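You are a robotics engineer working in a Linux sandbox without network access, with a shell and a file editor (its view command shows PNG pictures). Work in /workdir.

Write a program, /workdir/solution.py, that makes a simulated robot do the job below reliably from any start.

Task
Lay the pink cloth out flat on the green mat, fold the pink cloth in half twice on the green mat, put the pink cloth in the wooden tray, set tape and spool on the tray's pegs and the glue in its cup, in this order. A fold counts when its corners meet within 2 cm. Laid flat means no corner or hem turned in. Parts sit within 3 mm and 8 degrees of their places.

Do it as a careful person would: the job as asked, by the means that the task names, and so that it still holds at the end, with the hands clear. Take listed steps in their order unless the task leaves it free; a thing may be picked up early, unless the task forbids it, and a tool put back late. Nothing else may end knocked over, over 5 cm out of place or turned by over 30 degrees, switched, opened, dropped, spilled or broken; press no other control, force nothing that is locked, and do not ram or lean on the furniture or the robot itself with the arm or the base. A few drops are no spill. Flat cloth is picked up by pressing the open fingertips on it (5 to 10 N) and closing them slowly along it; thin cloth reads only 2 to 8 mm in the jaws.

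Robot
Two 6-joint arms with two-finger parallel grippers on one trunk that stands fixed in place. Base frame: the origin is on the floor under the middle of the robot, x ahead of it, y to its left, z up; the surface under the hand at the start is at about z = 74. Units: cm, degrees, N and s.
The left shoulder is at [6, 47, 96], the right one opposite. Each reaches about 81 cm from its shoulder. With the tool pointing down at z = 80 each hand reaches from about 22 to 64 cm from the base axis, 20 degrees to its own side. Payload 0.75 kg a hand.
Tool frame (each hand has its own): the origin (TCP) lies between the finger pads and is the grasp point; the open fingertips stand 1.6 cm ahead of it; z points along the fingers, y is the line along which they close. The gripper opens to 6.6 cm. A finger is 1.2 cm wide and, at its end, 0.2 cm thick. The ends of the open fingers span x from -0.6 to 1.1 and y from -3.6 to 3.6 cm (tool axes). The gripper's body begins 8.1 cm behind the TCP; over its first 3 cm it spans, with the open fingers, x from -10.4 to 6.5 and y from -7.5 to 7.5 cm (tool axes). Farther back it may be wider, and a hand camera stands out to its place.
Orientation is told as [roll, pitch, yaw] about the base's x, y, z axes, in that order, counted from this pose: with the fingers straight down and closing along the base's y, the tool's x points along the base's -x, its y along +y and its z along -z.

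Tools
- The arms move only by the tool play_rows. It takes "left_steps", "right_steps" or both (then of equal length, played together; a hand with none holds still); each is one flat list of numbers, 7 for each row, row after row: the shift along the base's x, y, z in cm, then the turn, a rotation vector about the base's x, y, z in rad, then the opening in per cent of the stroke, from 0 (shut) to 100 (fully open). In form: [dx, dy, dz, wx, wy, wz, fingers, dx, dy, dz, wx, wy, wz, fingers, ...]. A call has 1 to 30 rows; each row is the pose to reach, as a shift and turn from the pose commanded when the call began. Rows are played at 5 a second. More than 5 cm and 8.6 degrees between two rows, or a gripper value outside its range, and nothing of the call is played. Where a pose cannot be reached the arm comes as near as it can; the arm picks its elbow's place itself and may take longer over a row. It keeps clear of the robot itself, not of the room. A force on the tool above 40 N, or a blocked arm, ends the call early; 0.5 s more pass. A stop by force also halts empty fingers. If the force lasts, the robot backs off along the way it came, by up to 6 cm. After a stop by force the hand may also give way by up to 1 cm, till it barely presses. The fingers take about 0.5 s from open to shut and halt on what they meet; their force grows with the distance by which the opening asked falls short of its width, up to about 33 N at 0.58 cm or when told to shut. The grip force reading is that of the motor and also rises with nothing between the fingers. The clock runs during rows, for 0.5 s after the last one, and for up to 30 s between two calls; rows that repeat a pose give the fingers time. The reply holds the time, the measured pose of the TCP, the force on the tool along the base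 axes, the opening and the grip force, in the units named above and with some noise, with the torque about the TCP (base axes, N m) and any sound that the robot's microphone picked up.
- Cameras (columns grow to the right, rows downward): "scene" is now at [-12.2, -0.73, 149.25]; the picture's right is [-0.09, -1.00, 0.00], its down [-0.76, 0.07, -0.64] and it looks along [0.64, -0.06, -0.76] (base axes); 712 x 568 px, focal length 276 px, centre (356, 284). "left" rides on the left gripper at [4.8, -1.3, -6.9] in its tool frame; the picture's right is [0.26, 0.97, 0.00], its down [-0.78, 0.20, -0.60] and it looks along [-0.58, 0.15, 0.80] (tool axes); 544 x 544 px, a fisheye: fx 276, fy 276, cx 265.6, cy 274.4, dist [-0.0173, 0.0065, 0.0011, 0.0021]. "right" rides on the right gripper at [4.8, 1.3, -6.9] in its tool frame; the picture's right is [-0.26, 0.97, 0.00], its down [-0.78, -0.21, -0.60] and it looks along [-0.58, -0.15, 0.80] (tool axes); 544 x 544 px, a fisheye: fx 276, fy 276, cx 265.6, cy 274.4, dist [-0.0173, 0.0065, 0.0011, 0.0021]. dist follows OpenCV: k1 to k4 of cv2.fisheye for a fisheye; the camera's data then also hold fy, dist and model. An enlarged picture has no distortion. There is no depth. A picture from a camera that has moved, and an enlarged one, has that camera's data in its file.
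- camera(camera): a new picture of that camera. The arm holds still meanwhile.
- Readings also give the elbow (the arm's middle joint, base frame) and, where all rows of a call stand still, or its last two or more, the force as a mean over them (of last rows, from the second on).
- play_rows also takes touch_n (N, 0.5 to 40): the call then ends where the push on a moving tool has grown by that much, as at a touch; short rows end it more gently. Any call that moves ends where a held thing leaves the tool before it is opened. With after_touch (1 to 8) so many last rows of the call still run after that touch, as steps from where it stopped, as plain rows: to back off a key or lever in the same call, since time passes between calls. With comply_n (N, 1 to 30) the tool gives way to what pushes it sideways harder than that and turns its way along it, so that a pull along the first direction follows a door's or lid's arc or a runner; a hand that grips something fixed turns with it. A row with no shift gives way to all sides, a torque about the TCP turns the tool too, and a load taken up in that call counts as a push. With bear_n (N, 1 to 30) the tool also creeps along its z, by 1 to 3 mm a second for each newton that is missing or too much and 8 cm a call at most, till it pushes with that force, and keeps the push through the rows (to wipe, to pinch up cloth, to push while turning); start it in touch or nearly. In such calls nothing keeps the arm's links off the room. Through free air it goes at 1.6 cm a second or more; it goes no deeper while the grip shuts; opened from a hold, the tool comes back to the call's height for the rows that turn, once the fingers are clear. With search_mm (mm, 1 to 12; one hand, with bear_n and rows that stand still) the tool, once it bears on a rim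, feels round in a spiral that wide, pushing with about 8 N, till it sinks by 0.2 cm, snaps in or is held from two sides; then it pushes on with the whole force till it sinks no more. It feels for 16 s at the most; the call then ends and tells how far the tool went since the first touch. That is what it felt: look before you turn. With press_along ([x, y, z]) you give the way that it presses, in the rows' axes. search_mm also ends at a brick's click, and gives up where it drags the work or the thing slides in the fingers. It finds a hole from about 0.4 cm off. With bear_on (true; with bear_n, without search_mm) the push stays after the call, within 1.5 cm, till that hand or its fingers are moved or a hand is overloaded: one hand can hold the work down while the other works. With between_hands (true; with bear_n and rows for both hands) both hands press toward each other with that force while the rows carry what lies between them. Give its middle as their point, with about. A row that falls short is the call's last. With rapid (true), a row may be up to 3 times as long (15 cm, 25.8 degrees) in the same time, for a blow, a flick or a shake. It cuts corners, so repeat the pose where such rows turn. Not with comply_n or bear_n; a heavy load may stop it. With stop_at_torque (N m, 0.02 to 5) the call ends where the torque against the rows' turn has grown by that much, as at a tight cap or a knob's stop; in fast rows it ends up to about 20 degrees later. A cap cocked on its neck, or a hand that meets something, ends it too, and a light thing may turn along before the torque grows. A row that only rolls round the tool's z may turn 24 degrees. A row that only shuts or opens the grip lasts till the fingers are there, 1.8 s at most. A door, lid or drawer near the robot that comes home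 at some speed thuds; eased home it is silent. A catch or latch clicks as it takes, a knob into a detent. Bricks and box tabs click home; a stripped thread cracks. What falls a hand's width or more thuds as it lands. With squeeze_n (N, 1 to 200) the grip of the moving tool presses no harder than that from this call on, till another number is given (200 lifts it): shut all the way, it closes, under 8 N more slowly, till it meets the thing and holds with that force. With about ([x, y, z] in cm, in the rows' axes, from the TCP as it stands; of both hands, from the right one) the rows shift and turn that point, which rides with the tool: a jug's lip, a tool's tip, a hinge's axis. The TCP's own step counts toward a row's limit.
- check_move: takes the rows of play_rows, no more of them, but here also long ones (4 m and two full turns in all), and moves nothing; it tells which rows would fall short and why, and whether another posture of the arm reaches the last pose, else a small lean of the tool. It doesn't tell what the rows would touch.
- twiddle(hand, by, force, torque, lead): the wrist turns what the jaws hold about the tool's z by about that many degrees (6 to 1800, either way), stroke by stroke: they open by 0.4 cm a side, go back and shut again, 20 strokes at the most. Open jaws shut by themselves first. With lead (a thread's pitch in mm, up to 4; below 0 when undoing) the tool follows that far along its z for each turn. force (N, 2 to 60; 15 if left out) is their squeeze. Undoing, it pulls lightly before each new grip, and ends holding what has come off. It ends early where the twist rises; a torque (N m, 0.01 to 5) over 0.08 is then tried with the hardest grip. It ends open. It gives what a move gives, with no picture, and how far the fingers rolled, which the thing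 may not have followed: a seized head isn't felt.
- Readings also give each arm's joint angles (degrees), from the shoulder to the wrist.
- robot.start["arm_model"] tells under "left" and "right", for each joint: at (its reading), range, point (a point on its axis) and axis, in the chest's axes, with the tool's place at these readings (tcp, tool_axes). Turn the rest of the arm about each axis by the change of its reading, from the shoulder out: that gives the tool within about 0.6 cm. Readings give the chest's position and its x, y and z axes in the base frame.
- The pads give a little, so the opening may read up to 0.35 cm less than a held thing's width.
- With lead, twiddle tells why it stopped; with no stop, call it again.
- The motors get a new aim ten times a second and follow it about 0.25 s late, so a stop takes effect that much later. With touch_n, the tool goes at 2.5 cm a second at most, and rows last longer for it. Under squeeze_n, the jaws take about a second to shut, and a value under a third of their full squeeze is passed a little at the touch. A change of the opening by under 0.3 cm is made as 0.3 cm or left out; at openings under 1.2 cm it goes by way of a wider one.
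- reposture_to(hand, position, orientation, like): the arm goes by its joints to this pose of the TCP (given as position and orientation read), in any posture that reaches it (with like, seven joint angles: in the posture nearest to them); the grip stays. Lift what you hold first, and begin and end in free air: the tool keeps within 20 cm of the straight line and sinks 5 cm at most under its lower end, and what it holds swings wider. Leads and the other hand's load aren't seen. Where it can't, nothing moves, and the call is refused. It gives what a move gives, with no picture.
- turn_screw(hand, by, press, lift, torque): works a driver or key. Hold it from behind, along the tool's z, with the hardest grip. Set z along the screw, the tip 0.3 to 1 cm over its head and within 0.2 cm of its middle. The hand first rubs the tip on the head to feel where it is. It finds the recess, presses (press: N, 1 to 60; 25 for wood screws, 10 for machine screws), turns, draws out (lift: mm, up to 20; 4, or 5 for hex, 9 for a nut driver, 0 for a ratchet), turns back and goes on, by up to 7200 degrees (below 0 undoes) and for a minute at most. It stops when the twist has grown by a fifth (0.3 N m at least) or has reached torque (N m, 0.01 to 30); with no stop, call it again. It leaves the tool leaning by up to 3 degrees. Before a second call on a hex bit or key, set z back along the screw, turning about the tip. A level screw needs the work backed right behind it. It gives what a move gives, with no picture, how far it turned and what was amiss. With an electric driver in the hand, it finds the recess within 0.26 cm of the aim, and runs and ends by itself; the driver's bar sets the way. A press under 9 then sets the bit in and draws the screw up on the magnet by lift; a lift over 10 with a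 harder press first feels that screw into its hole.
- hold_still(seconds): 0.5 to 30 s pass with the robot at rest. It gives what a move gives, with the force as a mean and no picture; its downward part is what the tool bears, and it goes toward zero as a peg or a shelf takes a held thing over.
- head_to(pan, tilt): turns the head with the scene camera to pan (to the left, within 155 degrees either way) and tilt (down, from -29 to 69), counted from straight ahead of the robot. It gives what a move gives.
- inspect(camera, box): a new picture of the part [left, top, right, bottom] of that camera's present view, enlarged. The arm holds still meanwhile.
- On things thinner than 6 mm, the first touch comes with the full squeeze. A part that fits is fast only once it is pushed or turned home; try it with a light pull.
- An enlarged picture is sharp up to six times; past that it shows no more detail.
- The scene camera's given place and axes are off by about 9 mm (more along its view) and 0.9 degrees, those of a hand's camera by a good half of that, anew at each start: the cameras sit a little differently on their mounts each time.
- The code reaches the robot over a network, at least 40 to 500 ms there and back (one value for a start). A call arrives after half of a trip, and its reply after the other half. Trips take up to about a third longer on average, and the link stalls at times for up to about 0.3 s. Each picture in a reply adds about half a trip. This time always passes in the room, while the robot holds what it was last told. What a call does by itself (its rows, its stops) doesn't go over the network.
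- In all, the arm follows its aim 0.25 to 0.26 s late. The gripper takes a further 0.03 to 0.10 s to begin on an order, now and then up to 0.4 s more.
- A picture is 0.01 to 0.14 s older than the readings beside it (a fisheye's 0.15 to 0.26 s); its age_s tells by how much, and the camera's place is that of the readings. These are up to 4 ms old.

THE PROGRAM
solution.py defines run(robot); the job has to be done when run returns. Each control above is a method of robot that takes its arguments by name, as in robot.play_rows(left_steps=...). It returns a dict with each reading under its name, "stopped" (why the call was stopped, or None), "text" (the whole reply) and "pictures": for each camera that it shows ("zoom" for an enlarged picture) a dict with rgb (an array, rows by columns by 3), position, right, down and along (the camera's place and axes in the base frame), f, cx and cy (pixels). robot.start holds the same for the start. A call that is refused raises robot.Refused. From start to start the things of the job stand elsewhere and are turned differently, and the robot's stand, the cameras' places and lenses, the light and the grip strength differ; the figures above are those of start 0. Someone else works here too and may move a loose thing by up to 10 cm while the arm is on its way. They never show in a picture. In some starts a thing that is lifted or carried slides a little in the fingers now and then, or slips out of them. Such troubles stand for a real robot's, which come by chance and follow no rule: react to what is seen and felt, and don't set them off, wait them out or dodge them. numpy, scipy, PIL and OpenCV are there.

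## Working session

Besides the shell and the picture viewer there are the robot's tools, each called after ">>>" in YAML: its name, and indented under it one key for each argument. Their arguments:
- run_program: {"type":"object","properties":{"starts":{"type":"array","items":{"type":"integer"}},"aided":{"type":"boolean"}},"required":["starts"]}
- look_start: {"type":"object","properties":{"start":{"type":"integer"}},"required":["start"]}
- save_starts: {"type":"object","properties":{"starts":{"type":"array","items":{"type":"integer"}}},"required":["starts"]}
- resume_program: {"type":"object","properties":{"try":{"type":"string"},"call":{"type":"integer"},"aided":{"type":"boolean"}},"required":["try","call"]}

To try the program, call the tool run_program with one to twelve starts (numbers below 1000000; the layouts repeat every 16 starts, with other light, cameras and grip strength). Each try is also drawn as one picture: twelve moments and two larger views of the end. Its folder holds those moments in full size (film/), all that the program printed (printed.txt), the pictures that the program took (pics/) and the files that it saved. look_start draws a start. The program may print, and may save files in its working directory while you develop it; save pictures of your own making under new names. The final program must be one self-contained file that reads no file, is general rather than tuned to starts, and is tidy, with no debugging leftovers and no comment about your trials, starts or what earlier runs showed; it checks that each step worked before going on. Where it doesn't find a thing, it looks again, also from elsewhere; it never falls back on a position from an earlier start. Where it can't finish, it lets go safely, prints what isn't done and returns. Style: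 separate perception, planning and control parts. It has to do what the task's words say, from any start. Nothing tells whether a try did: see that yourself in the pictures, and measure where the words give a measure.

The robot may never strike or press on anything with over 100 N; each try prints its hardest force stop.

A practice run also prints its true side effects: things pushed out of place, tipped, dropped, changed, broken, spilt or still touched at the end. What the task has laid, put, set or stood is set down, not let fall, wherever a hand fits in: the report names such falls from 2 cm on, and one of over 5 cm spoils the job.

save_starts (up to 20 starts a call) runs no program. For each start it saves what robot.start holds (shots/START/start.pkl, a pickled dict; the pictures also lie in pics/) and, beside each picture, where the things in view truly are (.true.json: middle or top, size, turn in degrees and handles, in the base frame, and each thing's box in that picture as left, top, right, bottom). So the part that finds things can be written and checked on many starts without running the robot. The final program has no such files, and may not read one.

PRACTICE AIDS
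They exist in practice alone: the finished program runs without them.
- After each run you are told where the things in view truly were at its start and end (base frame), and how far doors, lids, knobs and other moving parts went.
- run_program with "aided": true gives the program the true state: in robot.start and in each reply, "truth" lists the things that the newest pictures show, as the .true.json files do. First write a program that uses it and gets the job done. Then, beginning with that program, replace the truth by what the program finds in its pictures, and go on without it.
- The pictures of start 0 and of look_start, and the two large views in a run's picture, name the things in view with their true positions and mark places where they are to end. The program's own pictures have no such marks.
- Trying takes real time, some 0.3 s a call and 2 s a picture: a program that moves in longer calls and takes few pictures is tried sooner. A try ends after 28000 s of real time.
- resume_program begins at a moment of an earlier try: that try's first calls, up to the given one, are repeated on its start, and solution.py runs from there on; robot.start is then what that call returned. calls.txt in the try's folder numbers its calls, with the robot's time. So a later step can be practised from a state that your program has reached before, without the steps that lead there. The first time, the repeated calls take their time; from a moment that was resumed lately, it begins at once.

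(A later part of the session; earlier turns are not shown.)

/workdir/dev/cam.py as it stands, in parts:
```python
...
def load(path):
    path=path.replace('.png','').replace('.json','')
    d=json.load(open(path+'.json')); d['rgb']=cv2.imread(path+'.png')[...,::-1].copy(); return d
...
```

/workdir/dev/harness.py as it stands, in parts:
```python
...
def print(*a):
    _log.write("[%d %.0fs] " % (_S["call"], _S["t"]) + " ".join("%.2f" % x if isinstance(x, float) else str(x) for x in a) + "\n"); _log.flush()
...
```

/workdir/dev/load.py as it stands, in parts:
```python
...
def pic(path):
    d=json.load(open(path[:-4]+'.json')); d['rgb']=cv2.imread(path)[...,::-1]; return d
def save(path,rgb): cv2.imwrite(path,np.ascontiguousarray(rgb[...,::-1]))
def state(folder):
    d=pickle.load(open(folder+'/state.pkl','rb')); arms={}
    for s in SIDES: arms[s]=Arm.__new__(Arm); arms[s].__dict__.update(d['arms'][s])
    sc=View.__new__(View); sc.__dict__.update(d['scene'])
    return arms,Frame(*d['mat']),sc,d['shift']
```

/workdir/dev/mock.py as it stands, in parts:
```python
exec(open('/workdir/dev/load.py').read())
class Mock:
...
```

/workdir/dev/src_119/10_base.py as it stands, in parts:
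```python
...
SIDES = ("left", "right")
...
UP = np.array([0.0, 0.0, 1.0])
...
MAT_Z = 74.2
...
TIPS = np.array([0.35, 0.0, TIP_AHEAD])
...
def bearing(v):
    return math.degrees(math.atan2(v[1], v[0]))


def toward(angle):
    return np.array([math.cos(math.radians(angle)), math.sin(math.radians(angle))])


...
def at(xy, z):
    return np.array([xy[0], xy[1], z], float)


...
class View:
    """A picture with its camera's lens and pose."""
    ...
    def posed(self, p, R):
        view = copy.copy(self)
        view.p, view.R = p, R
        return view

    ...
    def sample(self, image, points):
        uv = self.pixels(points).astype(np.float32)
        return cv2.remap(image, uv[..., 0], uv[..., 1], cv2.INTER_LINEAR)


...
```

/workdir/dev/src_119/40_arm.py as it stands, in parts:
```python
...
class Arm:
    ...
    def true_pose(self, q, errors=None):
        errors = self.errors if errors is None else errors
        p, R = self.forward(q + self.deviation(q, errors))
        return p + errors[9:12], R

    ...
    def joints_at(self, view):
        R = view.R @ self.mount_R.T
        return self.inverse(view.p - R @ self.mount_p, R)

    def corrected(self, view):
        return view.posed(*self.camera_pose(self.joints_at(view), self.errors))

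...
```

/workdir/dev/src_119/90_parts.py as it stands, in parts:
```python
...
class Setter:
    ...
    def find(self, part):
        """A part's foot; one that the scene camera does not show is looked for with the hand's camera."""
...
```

View /tmp/m.png

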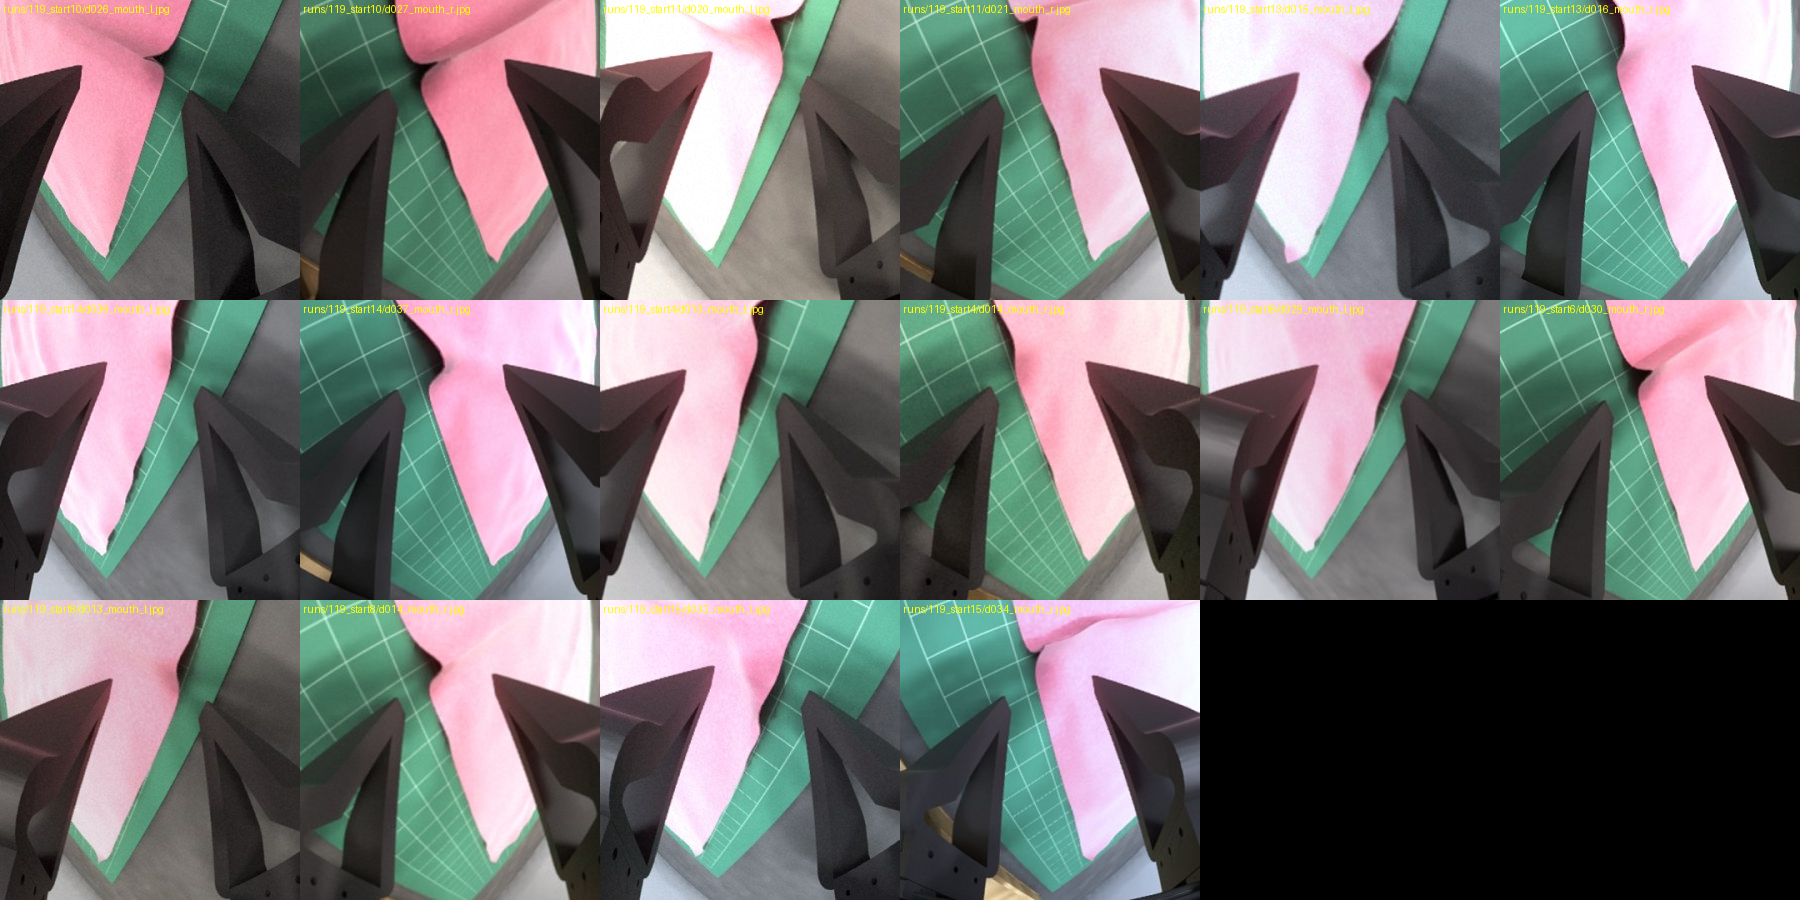

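```bash
cd /workdir; cat dev/mouths.py dev/slides.py; ls runs/119_start10/pics | head -30; ls runs/141_start7/pics | wc -l; cat runs/119_start10/calls.txt | sed -n 20,40p | cut -c1-200; cat dev/r14.py | head -60
```

```text
import sys,re,cv2,numpy as np,glob
run=sys.argv[1]; want=sys.argv[2]; out=[]
for d in sorted(glob.glob(f'runs/{run}_start*'),key=lambda s:int(s.split('start')[-1])):
    m=i=None; stop=False
    for l in open(d+'/log.txt'):
        if '  mouth' in l: m=re.findall(r"'(d\d+_mouth_.\.jpg)'",l); stop=False
        elif '  pressed' in l: i=re.findall(r"'(d\d+_in_.\.jpg)'",l); stop='stopped' in l
        elif 'take [' in l and m:
            w=eval(l[l.rfind('['):]); rolls=re.findall(r"'(B[^']*)'",l)
            for a,b,r in zip(m,i,rolls):
                ww=w[a[-5]=='r']; kind='stop' if stop else 'ok' if ww>0.105 else 'miss'
                if kind!=want: continue
                im=np.hstack([cv2.imread(f'{d}/{x}') for x in (a,b)]); cv2.putText(im,f"{d.split('start')[-1]} {a[:4]}{a[-5]} {r} w{ww}",(3,16),0,.55,(0,255,255),2); out.append(im)
            m=None
print(len(out))
a,b=(int(x) for x in sys.argv[3:5]) if len(sys.argv)>3 else (0,18); out=out[a:b]
while len(out)%3: out.append(out[0]*0)
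cv2.imwrite('/tmp/m.png',np.vstack([np.hstack(out[k:k+3]) for k in range(0,len(out),3)]))
import sys,re,glob,numpy as np
from numpy import array
rows=[]
for d in sorted(glob.glob(f'/workdir/runs/{sys.argv[1]}_start*'),key=lambda s:int(s.split('start')[-1])):
    cur=None; stage=''
    for l in open(d+'/log.txt'):
        if 'STAGE' in l: stage=l.split()[3]
        if '  mouth' in l:
            m,sl,names=eval('('+l[l.find('[('):].replace('] [','],[')+')'); cur=dict(start=d.split('start')[-1],m=m,sl=sl,names=names,stage=stage,slid=None,hard=False,vary={},corner=None)
        elif cur is None: continue
        elif '  slid' in l and cur['slid'] is None: cur['slid']=eval(l[l.find('[('):]); cur['stop']=cur.get('who','')
        elif 'STOP' in l:
            if cur['slid'] is None: cur['who']=l[l.find('(')+1]
            if 'limit' in l or 'blocked' in l: cur['hard']=l[l.find('(')+1]
        elif '  vary' in l: cur['vary']=eval(l[l.find('{'):])
        elif 'take [' in l or 'scooped' in l or 'spreading' in l or 'folding' in l:
            w=eval(l[l.rfind('['):]) if 'take' in l else [0,float(l.split()[-1])] if 'scooped' in l else [-1,-1]
            rolls=re.findall(r"'(B[^']*)'",l) or ['','']
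            for a,s,n,sd,r in zip(cur['m'],cur['sl'],cur['names'],cur['slid'],rolls):
                rows.append(dict(start=cur['start'],name=n[:4]+a[0],side=a[0],stage=cur['stage'],p=a[1],inward=s,dev=sd[1],slant=sd[2],F=sd[3],stop=cur['stop']==a[0],anystop=bool(cur['stop']),hard=cur['hard']==a[0],w=w[a[0]=='r'],roll=r,**cur['vary']))
            cur=None
if __name__=='__main__':
    np.set_printoptions(precision=2,suppress=True)
    for r in rows:
        az=np.degrees(np.arctan2(r['p'][1]-(47 if r['side']=='l' else -47),r['p'][0]-6)); r['off']=(np.degrees(np.arctan2(*r['inward'][::-1]))-az+180)%360-180; r['rad']=np.hypot(r['p'][1]-(47 if r['side']=='l' else -47),r['p'][0]-6)
    if len(sys.argv)>2:
      for r in rows:
        if eval(sys.argv[2]): print(r['start'],r['name'],r['stage'],r['roll'],'off %.0f r %.0f slant %d'%(r['off'],r['rad'],r['slant']),r['dev'],r['F'],r.get('SKIM'),'STOP'*r['stop'],'HARD'*r['hard'],r['w'])
    R=[r for r in rows if 'crease' not in r['stage'] and 'packet' not in r['stage']]
    def stat(name,sel):
        x=[r for r in R if sel(r)]
        if x: print(name,len(x),'stop %.2f hard %.2f miss %.2f'%(np.mean([r['stop'] for r in x]),np.mean([r['hard'] for r in x]),np.mean([not .105<r['w']<1 for r in x if r['w']>=0])),'z',np.percentile([r['dev'][2] for r in x if not r['anystop']] or [0],[10,50,90]))
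    for k in ('SKIM','ARCH_BERTH','ARCH_INSET','ARCH_WIDTH'):
        for v in sorted({r[k] for r in R if k in r}): stat((k,v),lambda r:r.get(k)==v)
    for a,b in ((0,20),(20,35),(35,50),(50,70),(70,100),(100,180)):
        for v in sorted({r.get('SKIM',0) for r in R}): stat((a,b,v),lambda r:a<=abs(r['off'])<b and r.get('SKIM',0)==v)
000_left.json
000_left.png
000_right.json
000_right.png
000_scene.json
000_scene.png
002_scene.json
002_scene.png
003_zoom.json
003_zoom.png
005_left.json
005_left.png
006_right.json
006_right.png
009_left.json
009_left.png
010_right.json
010_right.png
012_left.json
012_left.png
013_right.json
013_right.png
016_left.json
016_left.png
017_right.json
017_right.png
019_left.json
019_left.png
020_right.json
020_right.png
194
20 28.0 s inspect
21 28.9 s inspect
22 33.4 s play_rows
23 33.6 s inspect
24 35.1 s play_rows
25 40.4 s play_rows
26 44.2 s play_rows
27 46.9 s play_rows
28 47.1 s camera
29 49.1 s play_rows
30 51.0 s play_rows
31 52.6 s play_rows
32 53.5 s play_rows
33 55.8 s play_rows
34 60.1 s play_rows
35 60.3 s inspect
36 64.8 s play_rows
37 65.0 s inspect
38 66.5 s play_rows
39 71.6 s play_rows
40 75.7 s play_rows
_ZOOM = True
_HANDPICS = True
def run(robot):
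    q = open("/workdir/dev/queue").read().strip().split("\n"); open("/workdir/dev/queue", "w").write("\n".join(q[1:]))
    src, cmd = q[0].split(" ", 1)
    rig = _restore(robot, src); print(q[0], _time.strftime("%H:%M:%S"))
    exec(cmd, globals(), dict(rig=rig, F=Folder(rig, 3.0), S=Stower(rig)))
    print(_time.strftime("%H:%M:%S"))

def G(**k): globals().update(k)

def order(w):
    sh = Sheet(w.look(), w.rig.mat); c = _tc()[:, :2]
    if sh.cover > 0.6: _S["order"] = [int(np.argmin(np.linalg.norm(c - p, axis=1))) for p in sh.corners]
    else:
        m = [re.search(r"\[\[.*\]\]", l).group(0) for l in last_flat()]
        c = np.array(eval(m[-1]))[:, :2]; c = c - c.mean(0)
        _S["order"] = [int(np.argmax(c @ w)) for w in Sheet.DIAGONALS]

import re
def last_flat(run="119"):
    L = open("/workdir/runs/%s_start%s/log.txt" % (run, _START)).read().split("\n")
    k = [i for i, l in enumerate(L) if "flat? True" in l][0]
    return [l for l in L[:k] if " look " in l][-1:]

def fold2(F): order(F); F.attempt(F.fold_again, 1); F.checked(2)
def stow(S):
    order(S); S.turn_packet(Sheet(S.look(), S.rig.mat)); S.rig.survey(); p = Sheet(S.look(), S.rig.mat); p.flaw_as_folded(2)
    S.take_packet(p); S.draw_into(S.rig.tray); S.put_down(); S.is_stowed(3.0)

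def arch(F, width=2.4, force=6.0, inset=2.4, berth=5.5, tilt=33.0, wait=0, again=0):
    rig = F.rig; order(F); sheet = Sheet(F.look(), rig.mat)
    grips = [plan_bite(rig.room(side), sheet.outline, near_nook(sheet, side)) for side in SIDES]
    grips = [grip._replace(stand=standing_on(grip.nook.point(berth, inset), bearing(grip.nook.inward), tilt)) for grip in grips]
    F.hover(sheet.outline, {grip.side: grip.stand for grip in grips}, PINCH_WIDTH)
    rig.follow({grip.side: [grip.stand.moved(0.5 * UP)] for grip in grips}, speed=1.2, settle=1)
    rig.gather(SIDES, force, width); _held(rig, "arched", True)
    if width < 2.0: rig.fingers(SIDES, 2.6)
    strokes = {}
    for grip in grips:
        edge = grip.nook.point((rig.tips(grip.side)[:2] - grip.nook.xy) @ grip.nook.along, 0.3)
        strokes[grip.side] = Stroke(grip.blade, edge, grip.nook.inward, rig.level_at(edge))
    rig.follow({side: [rig.place(side).moved(4.0 * UP), stroke.place(-3.0, 5.0, 0.0)._replace(roll=stroke.blade.roll / 5)] for side, stroke in strokes.items()}, speed=1.5)
    rig.follow({side: [stroke.place(depth, height, BLADE_WIDTH) for depth, height in ((-3.5, 2.5), (-2.0, 0.8))] for side, stroke in strokes.items()}, opening=BLADE_WIDTH, speed=2.0, settle=2)
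    _held(rig, "mouth")
    _save("mouth", View(rig.robot.camera(camera="left")["pictures"]["left"]).rgb[20:470, 170:395])

def snap(rig, text):
    v = rig.table_view(rig.tray.to_base([0.0, 16.0]), (15.0, 30.0), 6.0); c = _tc()
    d = np.linalg.norm(c[:, None] - c, axis=2).max()
    print("  SNAP", text, _save(text, v.rgb), "gap %.1f" % d, (c - np.median(c, 0)).round(1).tolist(), rig.width("right"), rig.tips("right"))

def draw(S, roll, high=7.0, gap=2.0, out=((-9.25, 2.8), (-10.75, 6.3), (-10.75, 13.0)), low=1.3, y0=-7.25, heading=0.0):
    rig, side, tray = S.rig, "right", S.rig.tray
    def place(x, y, z): return Place(at(tray.to_base([x, y]), z), tray.yaw + heading, 0.0, roll)
    high = MAT_Z + high
    snap(rig, "taken")
    rig.go(side, rig.place(side).at_height(high), place(1.0, 25.0, high), speed=2.0); snap(rig, "up")
    rig.go(side, place(1.0, 13.0, high), place(1.0, -0.25, TRAY_Z + 4.8), speed=2.0); snap(rig, "over")
    rig.go(side, place(1.0, y0, TRAY_Z + low), speed=1.5, settle=1); snap(rig, "low")
```

```bash
cd /workdir; cat dev/load.py; cat runs/119_start10/pics/005_left.json | head -c 600; grep -n "mouth" runs/119_start10/log.txt | head -3; ls runs/119_start10/pics | sed -n 30,70p | tr '\n' ' '
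```

```text
import glob,json,pickle,cv2,numpy as np
exec(''.join(open(f).read() for f in sorted(glob.glob('/workdir/src/*.py'))))
np.set_printoptions(precision=2,suppress=True,linewidth=200)
def pic(path):
    d=json.load(open(path[:-4]+'.json')); d['rgb']=cv2.imread(path)[...,::-1]; return d
def save(path,rgb): cv2.imwrite(path,np.ascontiguousarray(rgb[...,::-1]))
def state(folder):
    d=pickle.load(open(folder+'/state.pkl','rb')); arms={}
    for s in SIDES: arms[s]=Arm.__new__(Arm); arms[s].__dict__.update(d['arms'][s])
    sc=View.__new__(View); sc.__dict__.update(d['scene'])
    return arms,Frame(*d['mat']),sc,d['shift']
{"position": [29.53, 10.6, 94.27], "right": [0.6573, 0.7535, 0.0087], "down": [0.6036, -0.5334, 0.5925], "along": [0.4512, -0.3842, -0.8054], "f": 276.0, "cx": 265.6, "cy": 274.4, "fy": 276.0, "dist": [-0.0173, 0.0065, 0.0011, 0.0021], "model": "fisheye", "age_s": 0.168}5:[28 47s]      mouth [('l', array([52.48, 23.26, 76.51]), array([-4.3,  3.3,  3.8]))] [array([ 0.77, -0.64])] ['d002_mouth_l.jpg']
14:[42 78s]      mouth [('l', array([52.17, 19.84, 76.61]), array([-2.8,  2. ,  3.6]))] [array([ 0.99, -0.15])] ['d004_mouth_l.jpg']
23:[56 112s]      mouth [('l', array([52.36, 19.73, 76.34]), array([-4.4,  3.6,  3. ]))] [array([ 0.98, -0.21])] ['d006_mouth_l.jpg']
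020_right.png 023_zoom.json 023_zoom.png 024_zoom.json 024_zoom.png 027_zoom.json 027_zoom.png 034_left.json 034_left.png 043_zoom.json 043_zoom.png 045_zoom.json 045_zoom.png 053_left.json 053_left.png 062_zoom.json 062_zoom.png 064_zoom.json 064_zoom.png 072_left.json 072_left.png 081_zoom.json 081_zoom.png 089_right.json 089_right.png 101_zoom.json 101_zoom.png 109_right.json 109_right.png 118_zoom.json 118_zoom.png 120_zoom.json 120_zoom.png 132_zoom.json 132_zoom.png 134_zoom.json 134_zoom.png 140_left.json 140_left.png 141_right.json 141_right.png 
```

```bash
cd /workdir; cat > dev/m2.py <<'E'
exec(open('/workdir/dev/load.py').read())
import sys,re
from numpy import array
run=sys.argv[1]; out=[]; data=[]
for d in sorted(glob.glob(f'runs/{run}_start*'),key=lambda s:int(s.split('start')[-1])):
    arms,mat,sc,shift=state(d); files={s:sorted(glob.glob(f'{d}/pics/*_{s}.png'))[6:] for s in SIDES}; cur=[]; stage=''
    for l in open(d+'/log.txt'):
        if 'STAGE' in l: stage=l.split()[3]
        if '  mouth' in l:
            m,inw,names=eval('('+l[l.find('[('):].replace('] [','],[')+')'); cur=[]
            for (s,tips,F),i,n in zip(m,inw,names):
                side='left' if s=='l' else 'right'; cur.append(dict(d=d,side=side,inward=i,name=n,file=files[side].pop(0),stage=stage))
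        elif '  slid' in l and cur and 'slant' not in cur[0]:
            for c,s in zip(cur,eval(l[l.find('[('):])): c['slant']=s[2]; c['dev']=s[1]; c['stop']='stopped' in l
        elif '  vary' in l:
            for c in cur: c.update(eval(l[l.find('{'):]))
        elif ('take [' in l or 'scooped' in l or 'spreading' in l or 'folding' in l) and cur:
            w=eval(l[l.rfind('['):]) if 'take' in l else [-1,-1]
            for c in cur:
                c['w']=w[c['side']=='right']
                if 'slant' not in c or 'crease' in c['stage'] or 'packet' in c['stage']: continue
                a=arms[c['side']]; v0=View(pic(c['file'])); v=a.corrected(v0); p,R=a.true_pose(a.joints_at(v0))
                low=p+R@TIPS-R[:,1]*np.sign(R[2,1])*4.2/2
                way=toward(bearing(c['inward'])+c['slant'])/math.cos(math.radians(c['slant']))
                c['edge']=low[:2]+2.0*way; c['view']=(v.p,v.R); c['low']=low; data.append(c)
            cur=[]
pickle.dump(data,open(f'/tmp/mouths{run}.pkl','wb')); print(len(data))
E
python3 dev/m2.py 119
cat > dev/m3.py <<'E'
exec(open('/workdir/dev/load.py').read())
import sys
data=pickle.load(open(f'/tmp/mouths{sys.argv[1]}.pkl','rb')); data=[c for c in data if eval(sys.argv[2])]; print(len(data)); a,b=map(int,sys.argv[3:5]); out=[]
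for c in data[a:b]:
    v=View(pic(c['file'])).posed(*c['view']); along=toward(bearing(c['inward'])-90)
    u,h=np.meshgrid(np.arange(-5,5,.033),np.arange(4,-1,-.033))
    P=at(c['edge'],MAT_Z)+u[...,None]*at(along,0)+h[...,None]*UP
    im=v.sample(v.rgb,P).copy(); im=(255*(im/255.)**.7).astype(np.uint8)
    for k in (-.6,.6): cv2.circle(im,(int((5+k)/.033),int((4-.35)/.033)),2,(0,255,255),-1)
    cv2.line(im,(0,121),(300,121),(255,255,0),1)
    cv2.putText(im,f"{c['d'].split('start')[-1]} {c['name'][:4]}{c['side'][0]} w{c['w']} W{c.get('ARCH_WIDTH')} I{c.get('ARCH_INSET')} s{c['slant']}",(2,12),0,.42,(0,0,255),1); out.append(im)
while len(out)%6: out.append(out[0]*0)
save('/tmp/m.png',np.vstack([np.hstack(out[k:k+6]) for k in range(0,len(out),6)]))
E
python3 dev/m3.py 119 "c['stage'] in ('lay_from_end','fold_once') and c.get('ARCH_WIDTH')==2.4" 0 54
```

```text
186
40
```

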